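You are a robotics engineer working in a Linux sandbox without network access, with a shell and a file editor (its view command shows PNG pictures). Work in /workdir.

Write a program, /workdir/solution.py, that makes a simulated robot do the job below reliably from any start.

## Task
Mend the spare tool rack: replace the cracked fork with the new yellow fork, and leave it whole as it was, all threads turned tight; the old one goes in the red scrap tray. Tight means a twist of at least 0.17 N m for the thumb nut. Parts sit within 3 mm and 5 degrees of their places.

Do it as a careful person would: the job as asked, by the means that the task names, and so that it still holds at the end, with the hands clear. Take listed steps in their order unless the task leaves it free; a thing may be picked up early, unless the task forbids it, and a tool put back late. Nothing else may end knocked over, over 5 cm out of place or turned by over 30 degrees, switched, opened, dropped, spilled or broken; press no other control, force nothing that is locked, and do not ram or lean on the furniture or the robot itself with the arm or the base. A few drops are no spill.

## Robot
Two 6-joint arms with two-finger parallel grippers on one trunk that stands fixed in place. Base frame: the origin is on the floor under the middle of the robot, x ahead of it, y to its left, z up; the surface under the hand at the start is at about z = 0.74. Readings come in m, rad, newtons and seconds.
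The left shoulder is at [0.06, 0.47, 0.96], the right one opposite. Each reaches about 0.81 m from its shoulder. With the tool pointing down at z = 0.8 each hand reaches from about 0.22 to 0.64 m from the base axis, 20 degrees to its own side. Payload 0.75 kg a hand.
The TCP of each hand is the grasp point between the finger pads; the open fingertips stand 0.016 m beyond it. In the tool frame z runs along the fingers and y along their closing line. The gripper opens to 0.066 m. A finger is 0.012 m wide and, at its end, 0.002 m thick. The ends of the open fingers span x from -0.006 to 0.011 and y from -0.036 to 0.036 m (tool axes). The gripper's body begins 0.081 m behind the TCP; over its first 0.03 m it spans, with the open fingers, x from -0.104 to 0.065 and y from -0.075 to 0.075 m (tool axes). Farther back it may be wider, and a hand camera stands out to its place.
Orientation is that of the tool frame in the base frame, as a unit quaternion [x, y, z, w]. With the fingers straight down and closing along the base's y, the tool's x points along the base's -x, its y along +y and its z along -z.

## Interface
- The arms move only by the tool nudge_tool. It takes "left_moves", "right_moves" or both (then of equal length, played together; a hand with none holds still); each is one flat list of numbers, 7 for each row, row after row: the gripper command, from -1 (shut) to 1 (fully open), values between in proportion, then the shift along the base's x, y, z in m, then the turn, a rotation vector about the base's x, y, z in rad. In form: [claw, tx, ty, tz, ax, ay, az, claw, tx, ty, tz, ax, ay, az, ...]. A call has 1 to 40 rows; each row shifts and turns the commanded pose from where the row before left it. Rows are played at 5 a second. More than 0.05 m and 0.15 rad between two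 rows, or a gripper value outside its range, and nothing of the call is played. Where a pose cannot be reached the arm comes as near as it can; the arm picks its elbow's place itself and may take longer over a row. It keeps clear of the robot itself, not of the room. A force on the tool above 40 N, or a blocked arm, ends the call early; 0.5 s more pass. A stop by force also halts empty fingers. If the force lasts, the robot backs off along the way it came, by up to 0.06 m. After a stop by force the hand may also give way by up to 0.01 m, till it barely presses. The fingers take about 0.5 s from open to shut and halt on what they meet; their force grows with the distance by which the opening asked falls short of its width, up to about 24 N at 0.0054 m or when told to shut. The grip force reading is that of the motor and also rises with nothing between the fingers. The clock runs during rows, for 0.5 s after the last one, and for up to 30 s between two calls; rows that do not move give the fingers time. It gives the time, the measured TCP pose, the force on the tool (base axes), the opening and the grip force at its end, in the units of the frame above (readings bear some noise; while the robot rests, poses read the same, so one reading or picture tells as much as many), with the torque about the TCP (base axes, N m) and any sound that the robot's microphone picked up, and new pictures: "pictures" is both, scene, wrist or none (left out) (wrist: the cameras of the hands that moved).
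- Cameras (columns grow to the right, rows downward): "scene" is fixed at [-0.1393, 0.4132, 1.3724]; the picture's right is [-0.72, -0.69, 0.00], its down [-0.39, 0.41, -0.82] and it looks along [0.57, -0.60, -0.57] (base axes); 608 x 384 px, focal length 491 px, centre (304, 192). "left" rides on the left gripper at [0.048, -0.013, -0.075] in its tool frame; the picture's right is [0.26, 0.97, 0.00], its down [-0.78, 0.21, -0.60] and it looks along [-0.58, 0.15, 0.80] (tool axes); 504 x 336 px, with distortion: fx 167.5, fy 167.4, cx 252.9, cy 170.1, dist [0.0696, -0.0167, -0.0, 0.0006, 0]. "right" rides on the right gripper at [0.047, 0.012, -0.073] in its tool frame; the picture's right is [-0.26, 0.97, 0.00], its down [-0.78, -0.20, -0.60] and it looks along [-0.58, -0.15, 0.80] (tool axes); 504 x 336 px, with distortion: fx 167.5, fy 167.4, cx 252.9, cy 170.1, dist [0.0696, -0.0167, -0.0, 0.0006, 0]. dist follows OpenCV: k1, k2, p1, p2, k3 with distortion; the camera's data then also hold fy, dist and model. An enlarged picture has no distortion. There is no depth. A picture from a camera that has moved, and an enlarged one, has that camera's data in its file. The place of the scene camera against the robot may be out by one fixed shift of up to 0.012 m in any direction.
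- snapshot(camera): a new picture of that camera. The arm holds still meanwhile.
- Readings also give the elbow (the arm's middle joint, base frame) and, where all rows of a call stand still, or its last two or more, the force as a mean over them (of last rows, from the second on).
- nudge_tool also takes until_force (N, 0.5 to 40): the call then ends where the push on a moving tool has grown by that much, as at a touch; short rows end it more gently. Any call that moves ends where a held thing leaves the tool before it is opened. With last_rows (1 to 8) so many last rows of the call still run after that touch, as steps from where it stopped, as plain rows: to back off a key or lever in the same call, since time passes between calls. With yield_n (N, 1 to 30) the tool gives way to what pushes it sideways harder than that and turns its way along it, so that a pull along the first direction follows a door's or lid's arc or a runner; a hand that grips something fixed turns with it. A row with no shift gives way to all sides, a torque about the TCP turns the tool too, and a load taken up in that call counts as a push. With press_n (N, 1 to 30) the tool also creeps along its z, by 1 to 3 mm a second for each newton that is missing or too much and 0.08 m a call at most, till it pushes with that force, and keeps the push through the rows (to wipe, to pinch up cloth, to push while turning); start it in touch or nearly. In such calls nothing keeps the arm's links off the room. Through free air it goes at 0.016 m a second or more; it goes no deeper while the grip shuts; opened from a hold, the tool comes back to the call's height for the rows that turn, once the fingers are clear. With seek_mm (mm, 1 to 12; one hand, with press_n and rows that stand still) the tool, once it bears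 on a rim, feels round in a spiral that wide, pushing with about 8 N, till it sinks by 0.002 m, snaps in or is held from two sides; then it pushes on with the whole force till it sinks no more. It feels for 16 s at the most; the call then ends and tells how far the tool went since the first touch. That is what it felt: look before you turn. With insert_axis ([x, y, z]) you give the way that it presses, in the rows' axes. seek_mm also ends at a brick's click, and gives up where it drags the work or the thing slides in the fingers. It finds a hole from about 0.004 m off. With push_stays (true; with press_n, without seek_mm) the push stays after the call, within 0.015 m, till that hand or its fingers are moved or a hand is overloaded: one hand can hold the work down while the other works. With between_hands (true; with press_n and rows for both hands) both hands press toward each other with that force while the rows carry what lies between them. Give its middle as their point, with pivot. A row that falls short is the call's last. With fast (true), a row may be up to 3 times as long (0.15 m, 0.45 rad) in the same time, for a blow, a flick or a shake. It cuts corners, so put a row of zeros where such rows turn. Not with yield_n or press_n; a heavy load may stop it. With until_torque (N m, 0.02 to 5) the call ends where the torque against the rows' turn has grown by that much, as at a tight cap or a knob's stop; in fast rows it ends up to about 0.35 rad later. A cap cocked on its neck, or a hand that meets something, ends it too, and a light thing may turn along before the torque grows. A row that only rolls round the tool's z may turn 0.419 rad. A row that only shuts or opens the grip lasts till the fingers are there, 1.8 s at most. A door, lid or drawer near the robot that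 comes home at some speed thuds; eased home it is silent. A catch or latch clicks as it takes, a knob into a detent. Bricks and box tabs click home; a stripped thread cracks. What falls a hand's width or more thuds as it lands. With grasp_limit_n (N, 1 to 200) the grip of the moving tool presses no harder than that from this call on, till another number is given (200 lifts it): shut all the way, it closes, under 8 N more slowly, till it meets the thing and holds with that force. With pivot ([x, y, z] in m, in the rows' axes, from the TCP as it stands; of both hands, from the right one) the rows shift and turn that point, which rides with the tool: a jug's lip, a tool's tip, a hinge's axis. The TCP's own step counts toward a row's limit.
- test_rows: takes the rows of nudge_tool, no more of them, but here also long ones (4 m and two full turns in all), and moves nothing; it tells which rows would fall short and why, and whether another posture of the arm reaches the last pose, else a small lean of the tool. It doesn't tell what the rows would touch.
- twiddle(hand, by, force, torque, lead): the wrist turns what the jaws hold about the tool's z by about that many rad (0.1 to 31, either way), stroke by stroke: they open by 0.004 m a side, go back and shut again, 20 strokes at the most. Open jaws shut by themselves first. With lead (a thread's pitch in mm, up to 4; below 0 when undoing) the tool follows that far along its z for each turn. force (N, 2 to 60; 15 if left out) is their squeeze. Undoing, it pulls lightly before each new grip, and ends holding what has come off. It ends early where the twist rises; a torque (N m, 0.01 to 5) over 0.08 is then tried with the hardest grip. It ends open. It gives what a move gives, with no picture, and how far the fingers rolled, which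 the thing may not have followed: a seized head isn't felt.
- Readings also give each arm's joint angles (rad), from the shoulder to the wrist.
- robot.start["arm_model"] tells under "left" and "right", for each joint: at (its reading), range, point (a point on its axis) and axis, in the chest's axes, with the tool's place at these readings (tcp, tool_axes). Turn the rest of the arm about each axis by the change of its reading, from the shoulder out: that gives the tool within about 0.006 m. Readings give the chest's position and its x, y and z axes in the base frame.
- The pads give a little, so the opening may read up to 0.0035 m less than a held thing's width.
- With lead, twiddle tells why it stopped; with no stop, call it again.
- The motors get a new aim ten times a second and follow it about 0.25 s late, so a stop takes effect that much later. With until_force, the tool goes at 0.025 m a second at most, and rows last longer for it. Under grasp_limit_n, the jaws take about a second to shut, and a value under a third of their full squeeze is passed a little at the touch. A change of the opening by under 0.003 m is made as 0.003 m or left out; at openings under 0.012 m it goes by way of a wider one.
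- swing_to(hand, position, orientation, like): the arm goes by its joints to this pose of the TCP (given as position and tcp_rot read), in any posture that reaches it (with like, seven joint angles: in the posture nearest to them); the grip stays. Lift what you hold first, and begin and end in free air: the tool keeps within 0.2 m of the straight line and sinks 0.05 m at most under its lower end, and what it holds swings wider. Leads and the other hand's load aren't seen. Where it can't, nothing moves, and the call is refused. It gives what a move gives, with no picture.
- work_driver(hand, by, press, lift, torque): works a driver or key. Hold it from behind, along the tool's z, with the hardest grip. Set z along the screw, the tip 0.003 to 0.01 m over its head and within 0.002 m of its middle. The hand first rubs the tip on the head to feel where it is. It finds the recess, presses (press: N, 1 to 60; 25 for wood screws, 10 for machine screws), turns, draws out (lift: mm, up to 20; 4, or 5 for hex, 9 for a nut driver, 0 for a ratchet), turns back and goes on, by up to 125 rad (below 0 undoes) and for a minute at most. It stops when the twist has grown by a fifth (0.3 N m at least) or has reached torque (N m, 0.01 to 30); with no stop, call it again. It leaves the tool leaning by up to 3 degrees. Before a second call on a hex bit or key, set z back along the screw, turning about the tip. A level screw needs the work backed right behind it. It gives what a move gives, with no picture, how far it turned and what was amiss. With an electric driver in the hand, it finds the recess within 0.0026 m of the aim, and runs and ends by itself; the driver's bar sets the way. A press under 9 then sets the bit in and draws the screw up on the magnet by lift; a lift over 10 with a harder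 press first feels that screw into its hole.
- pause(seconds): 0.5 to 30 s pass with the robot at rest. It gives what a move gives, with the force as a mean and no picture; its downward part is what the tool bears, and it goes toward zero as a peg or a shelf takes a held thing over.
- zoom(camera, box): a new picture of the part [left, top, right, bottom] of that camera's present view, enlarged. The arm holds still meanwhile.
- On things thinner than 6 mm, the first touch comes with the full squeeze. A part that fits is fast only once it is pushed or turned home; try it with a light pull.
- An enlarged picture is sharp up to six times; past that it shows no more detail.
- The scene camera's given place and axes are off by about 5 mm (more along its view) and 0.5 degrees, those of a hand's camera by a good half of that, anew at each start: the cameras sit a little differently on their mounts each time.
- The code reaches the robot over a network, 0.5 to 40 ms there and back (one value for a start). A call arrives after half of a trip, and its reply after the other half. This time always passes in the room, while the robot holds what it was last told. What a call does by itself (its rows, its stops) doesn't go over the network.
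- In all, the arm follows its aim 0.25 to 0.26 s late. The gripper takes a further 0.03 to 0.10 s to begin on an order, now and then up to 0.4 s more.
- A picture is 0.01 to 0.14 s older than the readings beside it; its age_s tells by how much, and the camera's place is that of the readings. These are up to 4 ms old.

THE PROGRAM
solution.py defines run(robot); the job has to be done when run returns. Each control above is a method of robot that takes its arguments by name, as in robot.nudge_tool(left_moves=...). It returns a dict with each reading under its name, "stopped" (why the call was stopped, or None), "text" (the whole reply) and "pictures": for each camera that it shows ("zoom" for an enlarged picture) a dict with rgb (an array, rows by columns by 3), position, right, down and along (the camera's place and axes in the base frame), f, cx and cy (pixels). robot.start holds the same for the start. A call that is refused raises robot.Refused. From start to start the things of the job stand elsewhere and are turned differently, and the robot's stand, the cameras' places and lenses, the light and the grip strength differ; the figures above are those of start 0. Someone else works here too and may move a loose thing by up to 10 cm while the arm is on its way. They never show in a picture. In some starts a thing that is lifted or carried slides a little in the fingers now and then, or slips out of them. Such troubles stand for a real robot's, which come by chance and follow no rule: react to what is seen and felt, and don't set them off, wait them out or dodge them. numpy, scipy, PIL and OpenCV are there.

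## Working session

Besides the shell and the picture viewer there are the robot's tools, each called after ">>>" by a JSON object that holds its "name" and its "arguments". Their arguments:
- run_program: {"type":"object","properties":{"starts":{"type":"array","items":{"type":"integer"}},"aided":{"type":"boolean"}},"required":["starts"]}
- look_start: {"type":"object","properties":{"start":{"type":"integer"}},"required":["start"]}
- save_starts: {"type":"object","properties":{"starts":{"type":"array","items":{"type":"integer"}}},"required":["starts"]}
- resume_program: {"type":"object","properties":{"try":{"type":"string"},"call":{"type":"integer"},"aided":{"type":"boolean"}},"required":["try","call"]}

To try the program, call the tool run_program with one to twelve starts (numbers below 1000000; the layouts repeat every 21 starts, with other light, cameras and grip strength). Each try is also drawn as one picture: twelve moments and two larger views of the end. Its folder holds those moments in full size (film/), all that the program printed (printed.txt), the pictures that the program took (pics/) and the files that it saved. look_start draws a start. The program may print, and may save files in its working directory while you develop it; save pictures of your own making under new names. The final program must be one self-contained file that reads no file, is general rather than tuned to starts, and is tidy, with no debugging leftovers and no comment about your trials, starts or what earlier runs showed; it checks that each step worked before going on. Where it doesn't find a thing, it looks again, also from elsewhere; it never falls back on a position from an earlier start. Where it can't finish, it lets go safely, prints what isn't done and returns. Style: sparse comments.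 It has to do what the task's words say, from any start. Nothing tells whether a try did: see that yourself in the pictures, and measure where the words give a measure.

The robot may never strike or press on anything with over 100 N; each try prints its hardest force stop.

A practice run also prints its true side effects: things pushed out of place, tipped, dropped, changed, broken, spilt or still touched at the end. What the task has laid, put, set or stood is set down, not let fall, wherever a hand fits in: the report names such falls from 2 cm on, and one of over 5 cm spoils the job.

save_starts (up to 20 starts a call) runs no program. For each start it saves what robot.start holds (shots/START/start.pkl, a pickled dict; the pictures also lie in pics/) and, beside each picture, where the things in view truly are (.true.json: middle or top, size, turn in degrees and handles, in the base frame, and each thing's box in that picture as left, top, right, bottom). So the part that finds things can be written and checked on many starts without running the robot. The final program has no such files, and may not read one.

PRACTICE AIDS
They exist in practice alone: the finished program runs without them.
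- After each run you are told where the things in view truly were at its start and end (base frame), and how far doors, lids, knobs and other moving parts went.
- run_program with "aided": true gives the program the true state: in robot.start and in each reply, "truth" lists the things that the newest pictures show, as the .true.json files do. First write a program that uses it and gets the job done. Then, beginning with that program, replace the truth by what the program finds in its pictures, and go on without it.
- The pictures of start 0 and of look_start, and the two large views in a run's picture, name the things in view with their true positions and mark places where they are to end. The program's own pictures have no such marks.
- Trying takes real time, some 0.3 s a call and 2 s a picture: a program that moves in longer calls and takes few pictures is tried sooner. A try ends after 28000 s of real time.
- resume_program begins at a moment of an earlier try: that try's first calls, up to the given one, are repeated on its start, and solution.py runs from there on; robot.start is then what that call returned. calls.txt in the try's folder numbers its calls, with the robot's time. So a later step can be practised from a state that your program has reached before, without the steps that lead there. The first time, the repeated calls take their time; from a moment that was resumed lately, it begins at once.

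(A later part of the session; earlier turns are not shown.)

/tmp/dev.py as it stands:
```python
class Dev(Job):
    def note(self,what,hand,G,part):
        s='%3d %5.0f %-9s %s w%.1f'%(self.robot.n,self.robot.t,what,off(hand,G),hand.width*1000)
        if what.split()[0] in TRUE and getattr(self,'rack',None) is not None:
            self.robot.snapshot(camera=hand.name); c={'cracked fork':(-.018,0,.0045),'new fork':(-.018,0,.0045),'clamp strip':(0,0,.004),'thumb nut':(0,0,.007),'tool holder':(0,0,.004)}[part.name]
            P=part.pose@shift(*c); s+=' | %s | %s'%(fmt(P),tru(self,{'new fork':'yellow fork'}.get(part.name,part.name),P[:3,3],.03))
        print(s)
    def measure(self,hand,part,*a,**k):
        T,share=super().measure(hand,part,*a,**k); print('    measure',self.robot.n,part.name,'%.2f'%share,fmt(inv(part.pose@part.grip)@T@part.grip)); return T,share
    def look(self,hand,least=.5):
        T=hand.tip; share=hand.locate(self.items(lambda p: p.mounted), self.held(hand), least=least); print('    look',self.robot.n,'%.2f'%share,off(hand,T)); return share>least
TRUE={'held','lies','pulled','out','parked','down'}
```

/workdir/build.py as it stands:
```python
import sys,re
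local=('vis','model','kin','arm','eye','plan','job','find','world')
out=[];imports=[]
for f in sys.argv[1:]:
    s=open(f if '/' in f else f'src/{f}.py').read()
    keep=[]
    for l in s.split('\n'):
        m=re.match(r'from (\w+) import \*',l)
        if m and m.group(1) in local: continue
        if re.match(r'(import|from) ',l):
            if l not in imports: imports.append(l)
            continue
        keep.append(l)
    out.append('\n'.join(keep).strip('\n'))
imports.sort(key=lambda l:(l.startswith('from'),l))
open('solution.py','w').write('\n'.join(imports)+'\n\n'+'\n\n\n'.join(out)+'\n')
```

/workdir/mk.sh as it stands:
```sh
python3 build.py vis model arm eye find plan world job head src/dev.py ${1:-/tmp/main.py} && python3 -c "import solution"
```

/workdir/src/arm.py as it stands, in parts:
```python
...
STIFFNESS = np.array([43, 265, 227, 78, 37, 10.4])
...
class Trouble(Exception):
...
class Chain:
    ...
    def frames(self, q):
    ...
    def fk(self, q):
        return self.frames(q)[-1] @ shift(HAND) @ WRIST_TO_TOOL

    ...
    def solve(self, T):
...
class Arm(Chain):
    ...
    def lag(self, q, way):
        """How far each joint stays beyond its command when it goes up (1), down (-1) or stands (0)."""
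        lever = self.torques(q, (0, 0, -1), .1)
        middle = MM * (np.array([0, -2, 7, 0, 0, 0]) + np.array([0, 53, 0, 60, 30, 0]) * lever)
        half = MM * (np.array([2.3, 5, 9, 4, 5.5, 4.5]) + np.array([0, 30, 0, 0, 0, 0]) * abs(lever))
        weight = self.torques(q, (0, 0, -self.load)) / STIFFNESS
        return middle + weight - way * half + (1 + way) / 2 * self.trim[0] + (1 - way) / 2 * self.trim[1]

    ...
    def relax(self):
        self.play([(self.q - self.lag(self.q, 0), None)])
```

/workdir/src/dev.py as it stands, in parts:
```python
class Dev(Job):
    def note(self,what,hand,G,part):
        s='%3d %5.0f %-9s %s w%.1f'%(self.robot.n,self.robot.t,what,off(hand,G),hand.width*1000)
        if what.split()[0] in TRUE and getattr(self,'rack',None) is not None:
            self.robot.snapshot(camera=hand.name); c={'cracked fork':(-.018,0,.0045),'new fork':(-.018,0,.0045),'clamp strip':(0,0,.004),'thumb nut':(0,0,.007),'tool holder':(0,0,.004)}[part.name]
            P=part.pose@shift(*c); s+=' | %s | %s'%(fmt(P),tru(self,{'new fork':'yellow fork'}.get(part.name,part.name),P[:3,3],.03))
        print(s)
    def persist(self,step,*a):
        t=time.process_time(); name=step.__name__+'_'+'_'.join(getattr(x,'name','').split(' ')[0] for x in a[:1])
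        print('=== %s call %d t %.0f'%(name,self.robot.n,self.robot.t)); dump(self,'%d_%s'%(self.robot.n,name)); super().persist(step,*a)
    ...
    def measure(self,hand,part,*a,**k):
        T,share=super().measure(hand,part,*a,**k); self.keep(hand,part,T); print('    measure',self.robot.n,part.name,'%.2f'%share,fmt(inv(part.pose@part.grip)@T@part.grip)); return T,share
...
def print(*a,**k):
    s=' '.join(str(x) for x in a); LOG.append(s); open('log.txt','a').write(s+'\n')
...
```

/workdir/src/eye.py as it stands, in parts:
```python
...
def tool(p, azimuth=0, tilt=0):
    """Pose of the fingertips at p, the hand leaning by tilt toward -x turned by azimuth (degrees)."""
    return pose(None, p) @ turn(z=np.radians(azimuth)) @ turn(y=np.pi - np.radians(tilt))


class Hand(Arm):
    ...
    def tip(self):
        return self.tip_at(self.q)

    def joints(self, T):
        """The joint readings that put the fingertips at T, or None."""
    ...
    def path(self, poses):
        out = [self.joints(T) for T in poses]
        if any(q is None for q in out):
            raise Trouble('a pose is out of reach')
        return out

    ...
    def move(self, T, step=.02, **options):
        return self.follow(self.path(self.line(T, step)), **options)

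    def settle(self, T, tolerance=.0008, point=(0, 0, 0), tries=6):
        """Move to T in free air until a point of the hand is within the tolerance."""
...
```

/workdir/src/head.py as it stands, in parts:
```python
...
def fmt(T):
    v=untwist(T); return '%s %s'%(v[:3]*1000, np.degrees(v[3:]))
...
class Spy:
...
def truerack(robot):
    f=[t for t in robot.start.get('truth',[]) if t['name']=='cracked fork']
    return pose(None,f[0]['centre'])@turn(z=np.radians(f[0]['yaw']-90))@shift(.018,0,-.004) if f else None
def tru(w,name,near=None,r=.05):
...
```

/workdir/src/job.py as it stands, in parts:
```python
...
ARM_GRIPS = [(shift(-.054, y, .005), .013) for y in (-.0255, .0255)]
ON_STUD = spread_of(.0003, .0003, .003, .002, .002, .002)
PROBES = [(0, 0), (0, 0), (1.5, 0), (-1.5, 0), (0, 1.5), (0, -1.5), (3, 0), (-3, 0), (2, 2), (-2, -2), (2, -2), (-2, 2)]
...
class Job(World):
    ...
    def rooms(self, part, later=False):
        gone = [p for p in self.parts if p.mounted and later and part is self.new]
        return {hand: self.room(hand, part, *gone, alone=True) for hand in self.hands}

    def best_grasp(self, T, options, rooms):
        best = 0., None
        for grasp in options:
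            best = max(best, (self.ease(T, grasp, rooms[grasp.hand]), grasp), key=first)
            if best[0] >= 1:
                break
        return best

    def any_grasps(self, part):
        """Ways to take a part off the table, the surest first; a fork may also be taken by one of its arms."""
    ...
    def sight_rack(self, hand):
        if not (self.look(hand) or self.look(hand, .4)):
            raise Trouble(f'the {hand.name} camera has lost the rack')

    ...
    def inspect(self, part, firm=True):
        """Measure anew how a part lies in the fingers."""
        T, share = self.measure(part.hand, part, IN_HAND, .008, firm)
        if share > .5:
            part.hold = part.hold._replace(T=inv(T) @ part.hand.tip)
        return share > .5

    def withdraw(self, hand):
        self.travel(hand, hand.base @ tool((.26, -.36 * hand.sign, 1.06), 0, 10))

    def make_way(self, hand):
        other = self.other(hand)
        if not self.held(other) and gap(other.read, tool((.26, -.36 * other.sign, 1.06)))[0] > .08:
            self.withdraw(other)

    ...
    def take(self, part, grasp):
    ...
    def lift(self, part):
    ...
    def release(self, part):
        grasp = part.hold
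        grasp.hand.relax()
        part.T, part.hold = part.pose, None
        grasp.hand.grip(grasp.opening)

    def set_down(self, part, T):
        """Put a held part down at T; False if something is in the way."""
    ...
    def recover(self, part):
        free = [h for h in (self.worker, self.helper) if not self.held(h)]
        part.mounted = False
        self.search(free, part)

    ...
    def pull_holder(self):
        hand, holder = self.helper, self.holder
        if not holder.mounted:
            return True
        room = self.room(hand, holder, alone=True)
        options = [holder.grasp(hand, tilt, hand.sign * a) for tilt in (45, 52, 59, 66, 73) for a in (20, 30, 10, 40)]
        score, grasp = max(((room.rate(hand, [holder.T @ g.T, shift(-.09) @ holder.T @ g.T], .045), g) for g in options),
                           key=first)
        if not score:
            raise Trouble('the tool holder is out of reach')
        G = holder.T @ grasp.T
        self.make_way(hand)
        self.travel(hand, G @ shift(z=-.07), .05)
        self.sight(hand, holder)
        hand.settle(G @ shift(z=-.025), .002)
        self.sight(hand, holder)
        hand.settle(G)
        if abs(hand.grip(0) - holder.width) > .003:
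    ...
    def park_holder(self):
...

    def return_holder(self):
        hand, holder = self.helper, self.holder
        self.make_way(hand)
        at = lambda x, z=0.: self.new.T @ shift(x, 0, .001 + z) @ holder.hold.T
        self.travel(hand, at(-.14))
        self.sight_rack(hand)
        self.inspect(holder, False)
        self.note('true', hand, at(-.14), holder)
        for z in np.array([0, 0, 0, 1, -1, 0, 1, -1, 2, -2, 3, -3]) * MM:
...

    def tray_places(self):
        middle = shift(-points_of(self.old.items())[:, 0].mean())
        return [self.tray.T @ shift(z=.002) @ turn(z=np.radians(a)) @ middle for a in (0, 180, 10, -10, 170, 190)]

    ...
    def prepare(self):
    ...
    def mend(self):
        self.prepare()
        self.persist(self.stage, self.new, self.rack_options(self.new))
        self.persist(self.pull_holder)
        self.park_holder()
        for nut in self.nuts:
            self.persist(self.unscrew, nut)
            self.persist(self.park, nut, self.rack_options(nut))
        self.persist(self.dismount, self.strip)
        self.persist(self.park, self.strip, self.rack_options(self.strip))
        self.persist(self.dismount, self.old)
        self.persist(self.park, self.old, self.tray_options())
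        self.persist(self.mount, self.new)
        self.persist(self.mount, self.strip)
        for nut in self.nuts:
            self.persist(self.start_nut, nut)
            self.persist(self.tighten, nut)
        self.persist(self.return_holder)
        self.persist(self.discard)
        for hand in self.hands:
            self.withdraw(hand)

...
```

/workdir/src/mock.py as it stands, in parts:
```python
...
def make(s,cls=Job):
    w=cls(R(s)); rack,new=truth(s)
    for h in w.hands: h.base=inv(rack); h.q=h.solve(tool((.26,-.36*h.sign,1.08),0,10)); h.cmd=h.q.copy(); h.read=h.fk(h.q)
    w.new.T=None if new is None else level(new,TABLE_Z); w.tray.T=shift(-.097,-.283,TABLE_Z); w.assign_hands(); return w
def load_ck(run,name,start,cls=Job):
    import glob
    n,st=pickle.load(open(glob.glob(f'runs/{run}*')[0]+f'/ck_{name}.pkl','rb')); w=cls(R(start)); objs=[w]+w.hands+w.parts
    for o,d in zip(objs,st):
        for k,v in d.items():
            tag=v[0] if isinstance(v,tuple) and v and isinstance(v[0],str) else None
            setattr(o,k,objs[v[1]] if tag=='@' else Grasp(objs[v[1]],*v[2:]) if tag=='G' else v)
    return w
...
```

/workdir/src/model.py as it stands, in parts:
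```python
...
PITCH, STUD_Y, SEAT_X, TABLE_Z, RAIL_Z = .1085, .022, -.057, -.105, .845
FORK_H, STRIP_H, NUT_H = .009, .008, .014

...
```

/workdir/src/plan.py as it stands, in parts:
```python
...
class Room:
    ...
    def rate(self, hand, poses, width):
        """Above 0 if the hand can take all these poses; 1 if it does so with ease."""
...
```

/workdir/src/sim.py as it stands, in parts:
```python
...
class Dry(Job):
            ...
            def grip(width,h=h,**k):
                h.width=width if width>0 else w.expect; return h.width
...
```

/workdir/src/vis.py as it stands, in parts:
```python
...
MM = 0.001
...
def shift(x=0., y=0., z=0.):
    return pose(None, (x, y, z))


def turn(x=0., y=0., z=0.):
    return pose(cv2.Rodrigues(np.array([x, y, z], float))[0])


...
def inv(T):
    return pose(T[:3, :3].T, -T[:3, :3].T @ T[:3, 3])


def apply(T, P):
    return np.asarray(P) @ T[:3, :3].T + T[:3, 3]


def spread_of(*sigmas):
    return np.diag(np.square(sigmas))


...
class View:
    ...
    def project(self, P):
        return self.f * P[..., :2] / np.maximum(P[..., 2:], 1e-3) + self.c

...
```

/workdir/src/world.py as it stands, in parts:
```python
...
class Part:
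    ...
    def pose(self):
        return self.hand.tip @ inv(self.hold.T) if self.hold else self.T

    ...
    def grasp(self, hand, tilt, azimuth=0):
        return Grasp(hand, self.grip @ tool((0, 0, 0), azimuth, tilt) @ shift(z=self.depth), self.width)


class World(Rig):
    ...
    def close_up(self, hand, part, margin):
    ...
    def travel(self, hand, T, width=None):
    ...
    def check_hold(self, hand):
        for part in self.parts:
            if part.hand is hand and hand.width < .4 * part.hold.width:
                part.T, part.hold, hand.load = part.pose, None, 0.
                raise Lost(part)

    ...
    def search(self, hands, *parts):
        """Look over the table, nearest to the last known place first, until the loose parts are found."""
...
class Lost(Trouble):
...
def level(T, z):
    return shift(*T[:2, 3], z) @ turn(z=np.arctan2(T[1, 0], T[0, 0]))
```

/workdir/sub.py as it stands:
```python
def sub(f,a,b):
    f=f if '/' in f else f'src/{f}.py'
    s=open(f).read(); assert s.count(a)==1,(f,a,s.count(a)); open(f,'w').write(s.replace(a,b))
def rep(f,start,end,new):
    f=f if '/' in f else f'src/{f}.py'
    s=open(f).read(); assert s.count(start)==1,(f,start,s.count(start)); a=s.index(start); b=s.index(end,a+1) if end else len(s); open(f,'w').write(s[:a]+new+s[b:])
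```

View /workdir/pics/a.png

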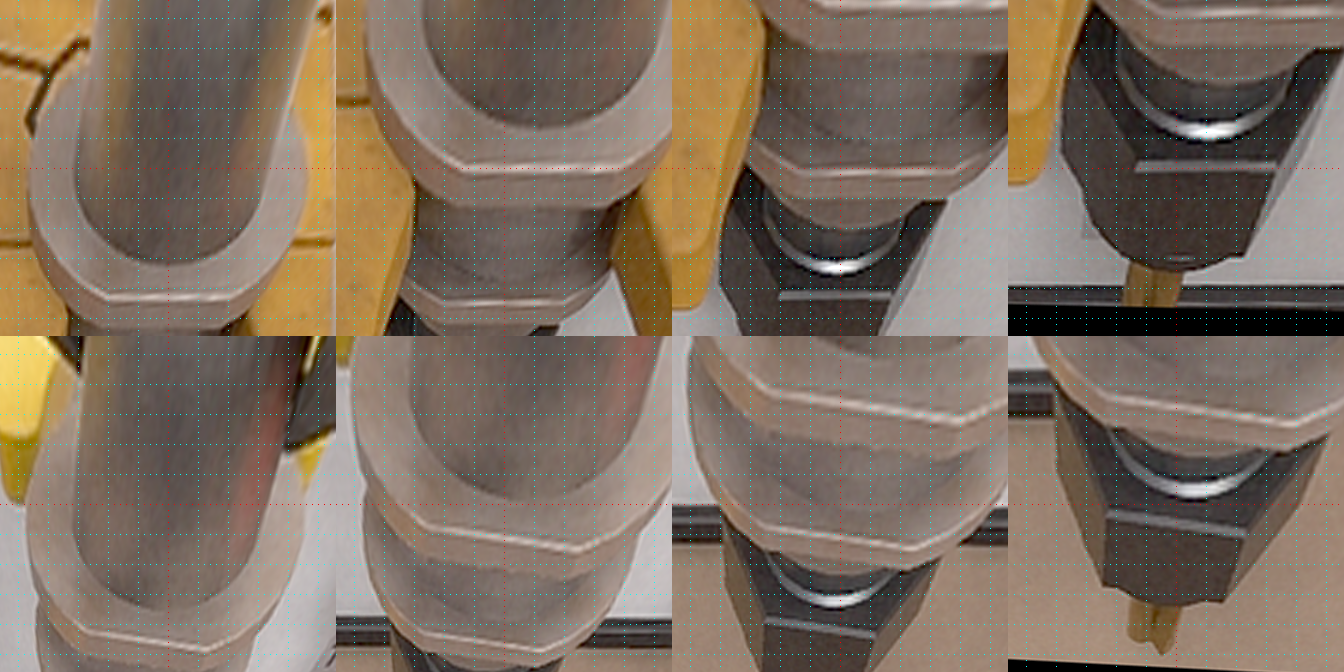

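```bash
cd /workdir; python3 - <<'EOF'
import re
for run in ('026_start9','026_start1'):
    print(run); cur=[]
    for l in open(f'runs/{run}/log.txt'):
        if 'tighten' in l: print(l.strip())
        m=re.match(r'\s*\d+\s+\d+ twist (\S+) \[(.*?)\] .* w(\S+)',l)
        if m: cur.append('%s/%s'%(m.group(1).replace('0.','.'),m.group(3)[1:]))
        elif ' true ' in l and cur:
            if not(run[-1]=='9' and 1230<int(l.split()[0])<1380): print('  ',' '.join(cur),re.search(r"\['(.*)tilt",l).group(1))
            cur=[]
EOF
grep -n " ready \| turned " runs/026_start9/log.txt | sed -n '150,170p' | cut -c1-100
```

```text
026_start9
=== tighten_thumb call 863 t 1633
   -.12/9.6 -.10/9.6 -.12/9.6 -.06/9.6 -.00/9.6 .08/9.3 .03/9.3 .04/9.3 .11/9.3 .22/9.3 .31/9.6 .35/9.6 .38/9.6 [ 0. 22. 25.] yaw 113 
   -.13/9.6 -.08/9.6 .02/9.6 .31/9.9 .22/9.6 [ 0. 22. 25.] yaw 82 
=== tighten_thumb call 1042 t 2009
   -.03/9.9 -.05/9.6 .14/9.6 .10/9.6 .17/9.6 .17/9.6 .22/9.9 [  0. -22.  25.] yaw -70 
   .02/9.6 .04/9.6 .03/9.3 .11/9.3 .17/9.3 .16/9.6 .18/9.6 [  0. -22.  24.] yaw 156 
   -.04/9.9 -.05/9.6 .07/9.6 .24/9.6 .42/9.6 .27/9.9 [  0. -22.  24.] yaw 122 
   .25/0.7 .18/1.0 .14/0.7 .08/0.4 [  0. -22.  24.] yaw 120 
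   .27/0.4 .24/0.7 [  0. -22.  24.] yaw 119 
   .30/0.2 .23/0.7 [  0. -22.  24.] yaw 116 
026_start1
=== tighten_thumb call 501 t 1105
   .08/9.4 .05/9.4 .10/9.4 .02/9.4 .01/9.4 -.01/9.4 .09/9.4 .04/9.4 .08/9.4 .02/9.4 -.00/9.4 .02/9.4 .06/9.4 .04/9.4 .05/9.4 .03/9.4 .04/9.4 .05/9.4 .04/9.4 .05/9.4 .06/9.4 .04/9.4 .04/9.4 [ 0. 22. 25.] yaw 37 
   .13/9.4 .06/9.4 .08/9.4 .03/9.4 .08/9.4 .01/9.4 .10/9.4 -.01/9.4 .02/9.4 .02/9.4 .03/9.4 -.02/9.4 -.01/9.4 .03/9.4 .01/9.4 .01/9.4 .02/9.4 .03/9.4 .02/9.4 .02/9.4 .02/9.4 .02/9.4 .03/9.4 [ 0. 22. 25.] yaw -144 
   .14/9.4 .04/9.4 .05/9.4 .02/9.4 .12/9.4 .03/9.4 .05/9.4 -.01/9.4 .04/9.4 .05/9.4 .03/9.4 .02/9.4 .02/9.4 -.03/9.4 .00/9.4 .04/9.4 .04/9.4 -.01/9.4 .04/9.4 .06/9.4 .02/9.4 .04/9.4 -.00/9.4 [ 0. 22. 24.] yaw 37 
   .08/9.4 .04/9.4 .03/9.4 .02/9.4 .12/9.4 .20/9.4 .41/9.4 .45/9.4 .48/0.0 [ 0. 22. 24.] yaw -24 
   -.00/0.0 .24/9.4 .35/9.7 .34/0.5 .20/0.8 [ 0. 22. 24.] yaw -25 
=== tighten_thumb call 724 t 1534
   .10/9.2 .08/9.2 .07/9.2 .06/9.2 .06/9.2 .03/9.2 .05/9.4 .02/9.2 .06/9.4 .03/9.2 .07/9.4 .02/9.4 .05/9.4 .05/9.4 .07/9.4 .04/9.4 .06/9.2 .02/9.2 .06/9.4 .03/9.4 .04/9.4 .03/9.4 .03/9.4 [  0. -22.  25.] yaw -8 
   .03/9.4 .07/9.4 .02/9.4 .04/9.4 .05/9.4 .04/9.4 -.02/9.4 .05/9.4 .04/9.4 .04/9.4 .02/9.4 -.02/9.4 .02/9.4 -.01/9.4 .01/9.4 .03/9.4 .01/9.4 -.01/9.4 .01/9.4 .01/9.4 -.01/9.4 .04/9.4 .01/9.4 [  0. -22.  25.] yaw 171 
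   .03/9.2 .06/9.2 .03/9.2 .05/9.2 .00/9.2 .01/9.2 .05/9.2 -.01/9.2 .09/9.2 -.00/9.2 -.00/9.2 .04/9.2 .04/9.2 .02/9.2 .03/9.2 .01/9.4 .02/9.4 -.02/9.4 .01/9.4 .04/9.4 .01/9.4 .06/9.4 .07/9.4 [  0. -22.  24.] yaw -9 
   .05/9.4 .07/9.4 .08/9.4 .17/9.4 .29/9.4 .39/9.7 .51/9.7 .30/0.5 [  0. -22.  24.] yaw -58 
   .39/9.7 .41/0.3 .30/0.8 [  0. -22.  24.] yaw -60 
205:462  1015 turned    [-1.2 -1.1 -3.6] [ 0.2  0.1 -0.3] w19.6
206:466  1022 ready     [-0.9  0.5 -1.4] [ 0.1  0.  -0. ] w33.6
207:467  1025 turned    [-0.9 -0.2 -0.8] [ 0.6 -0.3 -0. ] w19.6
208:471  1032 ready     [-1.9  0.3 -3.3] [ 0.5  0.4 -1.1] w34.4
209:472  1035 turned    [-1.7 -1.6 -3.2] [-0.   0.1  0. ] w19.3
210:474  1040 ready     [-0.3  0.  -0.8] [ 0.1  0.  -0.3] w34.2
211:475  1043 turned    [-0.8 -0.2 -0.8] [ 0.3 -0.2 -0.3] w19.6
212:479  1050 ready     [-0.6 -1.9 -2.3] [-0.5  0.3 -0.3] w33.6
213:480  1053 turned    [-1.1 -0.6 -1.7] [ 0.2  0.2 -0.4] w19.6
314:855  1625 turned    [ 1.5 -0.   1.3] [ 0.3 -0.2 -0.8] w19.6
321:877  1654 ready     [-0.2 -0.3  0.8] [ 0.2 -0.1 -0.3] w34.4
322:878  1658 turned    [-0.8 -0.1  0.1] [-0.5 -0.4 -0. ] w19.9
323:879  1663 ready     [-0.6 -0.5 -0.3] [0.4 0.2 0.3] w33.9
324:880  1667 turned    [-1.  0. -1.] [-0.8  0.1 -0.1] w19.9
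325:882  1674 ready     [-0.7 -1.3  0.2] [ 0.   0.1 -0.2] w33.9
326:883  1678 turned    [-1.7  0.  -0.7] [-0.7 -0.4  0. ] w19.9
327:887  1688 ready     [-1.4 -2.3 -5.4] [-0.3 -0.   0.1] w33.9
328:888  1692 turned    [-3.1  0.  -4.2] [-0.9  0.3 -0.5] w19.6
329:892  1701 ready     [-2.1 -0.8 -6.3] [-0.3  0.6 -0.3] w33.6
330:893  1705 turned    [-2.5 -0.2 -6. ] [-1.1  0.2  0.1] w19.6
331:897  1714 ready     [-0.7 -1.1 -3.5] [-0.   0.1  0.1] w33.6
```

```bash
cd /workdir
cat > /tmp/t.py <<'EOF'
import sys; sys.path.insert(0,'src')
from mock import *
from itertools import product
def phantom(h,q):
    F=h.frames(q); s=h.sign; T=h.fk(q)
    ax=np.array([s*F[0][:3,2],F[1][:3,1],F[2][:3,1],s*F[3][:3,0],F[4][:3,1],s*F[5][:3,0]])
    J=np.c_[np.cross(ax,T[:3,3]-np.array(F)[:,:3,3]),ax]
    half=(h.lag(q,-1)-h.lag(q,1))/2*STIFFNESS
    return max(np.linalg.norm(np.linalg.solve(J,half*s)[:3]) for s in product((-1,1),repeat=6))
w=load_ck('026_start1','35_pull_holder_',1); h=w.helper; holder=w.holder
room=w.room(h,holder,alone=True)
for tilt in (45,52,59,66,73):
    print(tilt,end=': ')
    for a in (10,20,30,40,50):
        g=holder.grasp(h,tilt,h.sign*a); out=[]
        for x in (0,-.085):
            q=h.joints(shift(x)@holder.T@g.T); out.append('  -  ' if q is None else '%.2f/%2.0f'%(q[2],phantom(h,q)))
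        print(a,*out,'r%.1f'%room.rate(h,[holder.T@g.T,shift(-.09)@holder.T@g.T],.045),end=' | ')
    print()
for s in (1,0,7,6,16,5):
    w=make(s)
    for h in (w.worker,w.helper):
        room=w.room(h,w.holder,w.old,alone=True)
        print(s,h.name,[(t,'%.1f'%room.rate(h,[tool((x,0,.0105),0,t) for x in (-.12,-.078)],.012),'%.2f'%(h.joints(tool((-.078,0,.0105),0,t)) if h.joints(tool((-.078,0,.0105),0,t)) is not None else np.zeros(6))[2]) for t in (45,55,65,75)])
EOF
OMP_NUM_THREADS=1 python3 /tmp/t.py
```

```text
45: 10 0.68/73 0.95/47 r0.7 | 20 0.91/51 1.13/39 r1.0 | 30 1.06/43 1.27/35 r1.0 | 40 1.15/40 1.37/33 r0.0 | 50 1.21/38 1.43/32 r0.0 | 
52: 10 0.81/59 1.02/43 r0.8 | 20 1.03/44 1.21/36 r1.0 | 30 1.18/39 1.36/33 r1.0 | 40 1.27/36 1.46/31 r0.0 | 50 1.33/36 1.53/31 r0.0 | 
59: 10 0.89/52 1.07/41 r0.8 | 20 1.11/41 1.27/34 r1.0 | 30 1.26/36 1.43/31 r1.0 | 40 1.37/34 1.54/29 r0.0 | 50 1.42/35 1.61/29 r0.0 | 
66: 10 0.95/48 1.11/40 r0.8 | 20 1.17/38 1.31/33 r1.0 | 30 1.33/34 1.47/30 r1.0 | 40 1.43/32 1.59/28 r0.0 | 50 1.49/31 1.67/27 r0.0 | 
73: 10 0.98/46 1.12/39 r0.6 | 20 1.21/37 1.34/32 r1.0 | 30 1.37/33 1.50/29 r0.8 | 40 1.48/31 1.63/28 r0.0 | 50 1.54/30 1.71/27 r0.0 | 
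1 left [(45, '1.0', '1.85'), (55, '1.0', '1.91'), (65, '1.0', '1.94'), (75, '1.0', '1.95')]
1 right [(45, '0.0', '0.00'), (55, '0.2', '0.61'), (65, '0.1', '0.68'), (75, '0.0', '0.00')]
0 right [(45, '1.0', '1.35'), (55, '1.0', '1.41'), (65, '1.0', '1.45'), (75, '1.0', '1.46')]
0 left [(45, '1.0', '1.39'), (55, '1.0', '1.45'), (65, '1.0', '1.48'), (75, '1.0', '1.49')]
7 right [(45, '1.0', '1.23'), (55, '1.0', '1.31'), (65, '1.0', '1.36'), (75, '1.0', '1.37')]
7 left [(45, '1.0', '1.27'), (55, '1.0', '1.34'), (65, '1.0', '1.39'), (75, '1.0', '1.40')]
6 right [(45, '1.0', '1.83'), (55, '1.0', '1.88'), (65, '1.0', '1.91'), (75, '1.0', '1.92')]
6 left [(45, '0.3', '0.56'), (55, '0.4', '0.69'), (65, '0.3', '0.76'), (75, '0.0', '0.77')]
16 left [(45, '1.0', '2.04'), (55, '1.0', '2.01'), (65, '0.0', '1.97'), (75, '0.0', '1.93')]
16 right [(45, '0.0', '0.00'), (55, '0.0', '0.00'), (65, '0.0', '0.74'), (75, '0.0', '0.85')]
5 left [(45, '1.0', '1.74'), (55, '1.0', '1.81'), (65, '1.0', '1.85'), (75, '1.0', '1.87')]
5 right [(45, '0.0', '0.00'), (55, '0.0', '0.00'), (65, '0.0', '0.00'), (75, '0.0', '0.00')]
```

```bash
cd /workdir; python3 - <<'EOF'
from sub import *
rep('job',"        room = self.room(hand, holder, alone=True)\n        options = [holder","        if not score:\n            raise Trouble('the tool holder is out","""        room = self.room(hand, holder, alone=True)
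        options = [holder.grasp(hand, tilt, hand.sign * a) for tilt in (59, 52, 66, 45, 73) for a in (25, 20, 30, 10)]
        score, grasp = max(((room.rate(hand, [holder.T @ g.T, shift(-.09) @ holder.T @ g.T], .045), g) for g in options),
                           key=first)
""")
rep('job',"    def return_holder(self):","    def tray_places(self):","""    def turned_by_flat(self, hand, T):
        \"\"\"The holder's pose T, turned about its axis so that the flats of its flanges run as the picture shows.\"\"\"
        view, back = self.close_up(hand, self.holder, .005), inv(hand.tip @ hand.mount) @ T
        y, z = np.meshgrid(np.linspace(-.007, .007, 29), np.arange(-.009, .017, .0003))
        flat, sharpness = np.stack([np.full_like(y, -FLAT), y, z], -1), {}
        for a in np.radians(np.arange(-30, 30.1, .5)):
            uv = view.project(apply(back @ turn(z=a), flat))
            sharpness[a] = np.square(np.diff(map_coordinates(view.bright, uv.T[::-1], order=1, mode='nearest').mean(0))).sum()
        return T @ turn(z=max(sharpness, key=sharpness.get))

    def inspect_holder(self, firm=True):
        hand, holder = self.holder.hand, self.holder
        self.sight_rack(hand)
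        self.inspect(holder, firm)
        holder.hold = holder.hold._replace(T=inv(self.turned_by_flat(hand, holder.pose)) @ hand.tip)

    def hang_holder(self):
        \"\"\"Slide the holder between the fork's prongs until they bear it.\"\"\"
        hand, holder = self.helper, self.holder
        self.make_way(hand)
        at = lambda x, z=0.: shift(x, 0, .0015 + z) @ holder.hold.T
        self.travel(hand, at(-.15, .015))
        self.inspect_holder(False)
        self.note('true', hand, at(-.15, .015), holder)
        for z in np.array([0, 0, 0, 1, -1, 0, 1, -1, 2, -2, 3, -3]) * MM:
            hand.settle(at(-.125, z), .002)
            self.check_hold(hand)
            self.inspect_holder()
            hand.settle(at(-.11, z), .0006)
            self.note('true before', hand, at(-.11, z), holder)
            for x in (-.1, -.091, -.083):
                hand.move(at(x, z), .004)
                self.check_hold(hand)
                self.note(f'true {x}', hand, at(x, z), holder)
            self.inspect(holder)
            if holder.pose[0, 3] > -.09 and abs(holder.pose[2, 3]) < .004 and holder.pose[2, 2] > .99:
                hand.load = 0.
                self.release(holder)
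                holder.T = level(holder.T, 0)
                hand.grip(.05)
                hand.move(hand.tip @ shift(z=-.06), .008)
                self.note('true back', hand, hand.tip, holder)
                return True
            hand.move(at(-.125, z), .004)
        raise Trouble('the tool holder does not go between the prongs')

    def seat_holder(self):
        \"\"\"True once the holder is seen in its seat; else two fingertips push it home by the flat of its flange.\"\"\"
        hand, holder = self.worker, self.holder
        self.make_way(hand)
        at = lambda x: tool((x - FLAT, 0, .0105), 0, 58)
        self.travel(hand, at(holder.T[0, 3]) @ shift(z=-.04), .04)
        self.sight_rack(hand)
        T, share = self.measure(hand, holder, IN_FORK)
        if share < .5:
            raise Lost(holder)
        holder.T = self.turned_by_flat(hand, level(T, 0))
        self.note('true seen', hand, hand.tip, holder)
        if holder.T[0, 3] > SEAT_X - .002:
            holder.mounted = True
            return True
        hand.grip(.012)
        x, force = holder.T[0, 3] - .006, 0
        hand.settle(at(x), .001)
        while force < 30 and x < SEAT_X:
            hand.move(at(min(x + .006, SEAT_X + .002)), .003, force=(force, 0, 0))
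            self.note(f'true push {force}', hand, at(x), holder)
            x, force = hand.tip[0, 3] + FLAT, force + 3 * (hand.tip[0, 3] + FLAT < x + .002)
        hand.relax()
        holder.T = shift(min(x, SEAT_X))
        hand.move(at(x - .02), .005)
        return False

""")
sub('job',"ON_STUD = spread_of(.0003, .0003, .003, .002, .002, .002)","ON_STUD, IN_FORK = spread_of(.0003, .0003, .003, .002, .002, .002), spread_of(.008, .001, .001, .01, .01, .001)")
sub('model',"FORK_H, STRIP_H, NUT_H = .009, .008, .014","FORK_H, STRIP_H, FLAT = .009, .008, .0215")
sub('job',"        self.persist(self.return_holder)\n","        self.persist(self.hang_holder)\n        self.persist(self.seat_holder)\n")
EOF
grep -n NUT_H src/*.py
cat > /tmp/main.py <<'EOF'
def carry(w):
    part=w.new; t0=w.robot.t
    hand=[h for h in w.hands if w.best_grasp(part.T,[g for g in w.any_grasps(part) if g.hand is h][:30],w.rooms(part))[0]>.4][0]
    for rep in range(4):
        while not part.hold:
            g=w.best_grasp(part.T,[g for g in w.any_grasps(part) if g.hand is hand],w.rooms(part))[1]
            if w.take(part,g): w.lift(part)
        T0=level(part.pose,TABLE_Z); G=hand.tip
        def rel():
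            w.robot.snapshot(camera=hand.name); f=[t for t in w.robot.last.get('truth',[]) if t['name']=='yellow fork']
            f=min(f,key=lambda t:np.linalg.norm(apply(inv(w.rack),t['centre'])-part.pose[:3,3])) if f else None
            return f and '%s yaw %.0f tilt %s w%.1f'%((apply(inv(w.rack),f['centre'])-apply(part.pose,(-.018,0,.0045)))*1000,(f['yaw']-np.degrees(np.arctan2((w.rack@part.pose)[1,0],(w.rack@part.pose)[0,0]))+90)%360-180,f['tilt'],hand.width*1000)
        try:
            out=[rel()]
            for P in [shift(-.19-G[0,3],0,.02),shift(-.19-G[0,3],0,.14),shift(-.19-G[0,3],.1*hand.sign,.14),shift(-.19-G[0,3],0,.14),shift(-.19-G[0,3],0,.02)]:
                w.travel(hand,P@G); out.append(rel())
            print('carry',rep,' / '.join(str(o) for o in out))
            w.set_down(part,T0)
        except Lost as e:
            print('carry LOST',rep,w.robot.n,fmt(part.T),' / '.join(str(o) for o in out)); w.recover(part); print('  found',fmt(part.T))
    w.withdraw(hand)
def main(robot):
    w=Dev(Spy(robot)); w.rack=truerack(robot); w.prepare(); print('tray',fmt(w.tray.T),tru(w,'tray'))
    try: carry(w)
    except Exception: print(traceback.format_exc())
    if w.new.hold: return
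    w.persist(w.pull_holder)
    h=w.helper; f=h.follow
    def slow(path,**k):
        out=[]
        for i in range(0,len(path),3):
            ok=f(path[i:i+3],rest=0); out.append('%.0f/%.0f'%(np.linalg.norm(h.force),(h.q-path[i:i+3][-1])[1]*1000))
            if not ok: break
        print('force/lag',*out); return ok
    print('force',h.force,h.q*10); w.robot.pause(seconds=3); h.note(w.robot.last); print('force',h.force,h.q*10,fmt(w.holder.pose))
    h.follow=slow; w.park_holder(); h.follow=f
    w.persist(w.hang_holder); w.persist(w.seat_holder); print('DONE',w.robot.n,w.robot.t)
EOF
sh mk.sh
```

```text
(no output)
```

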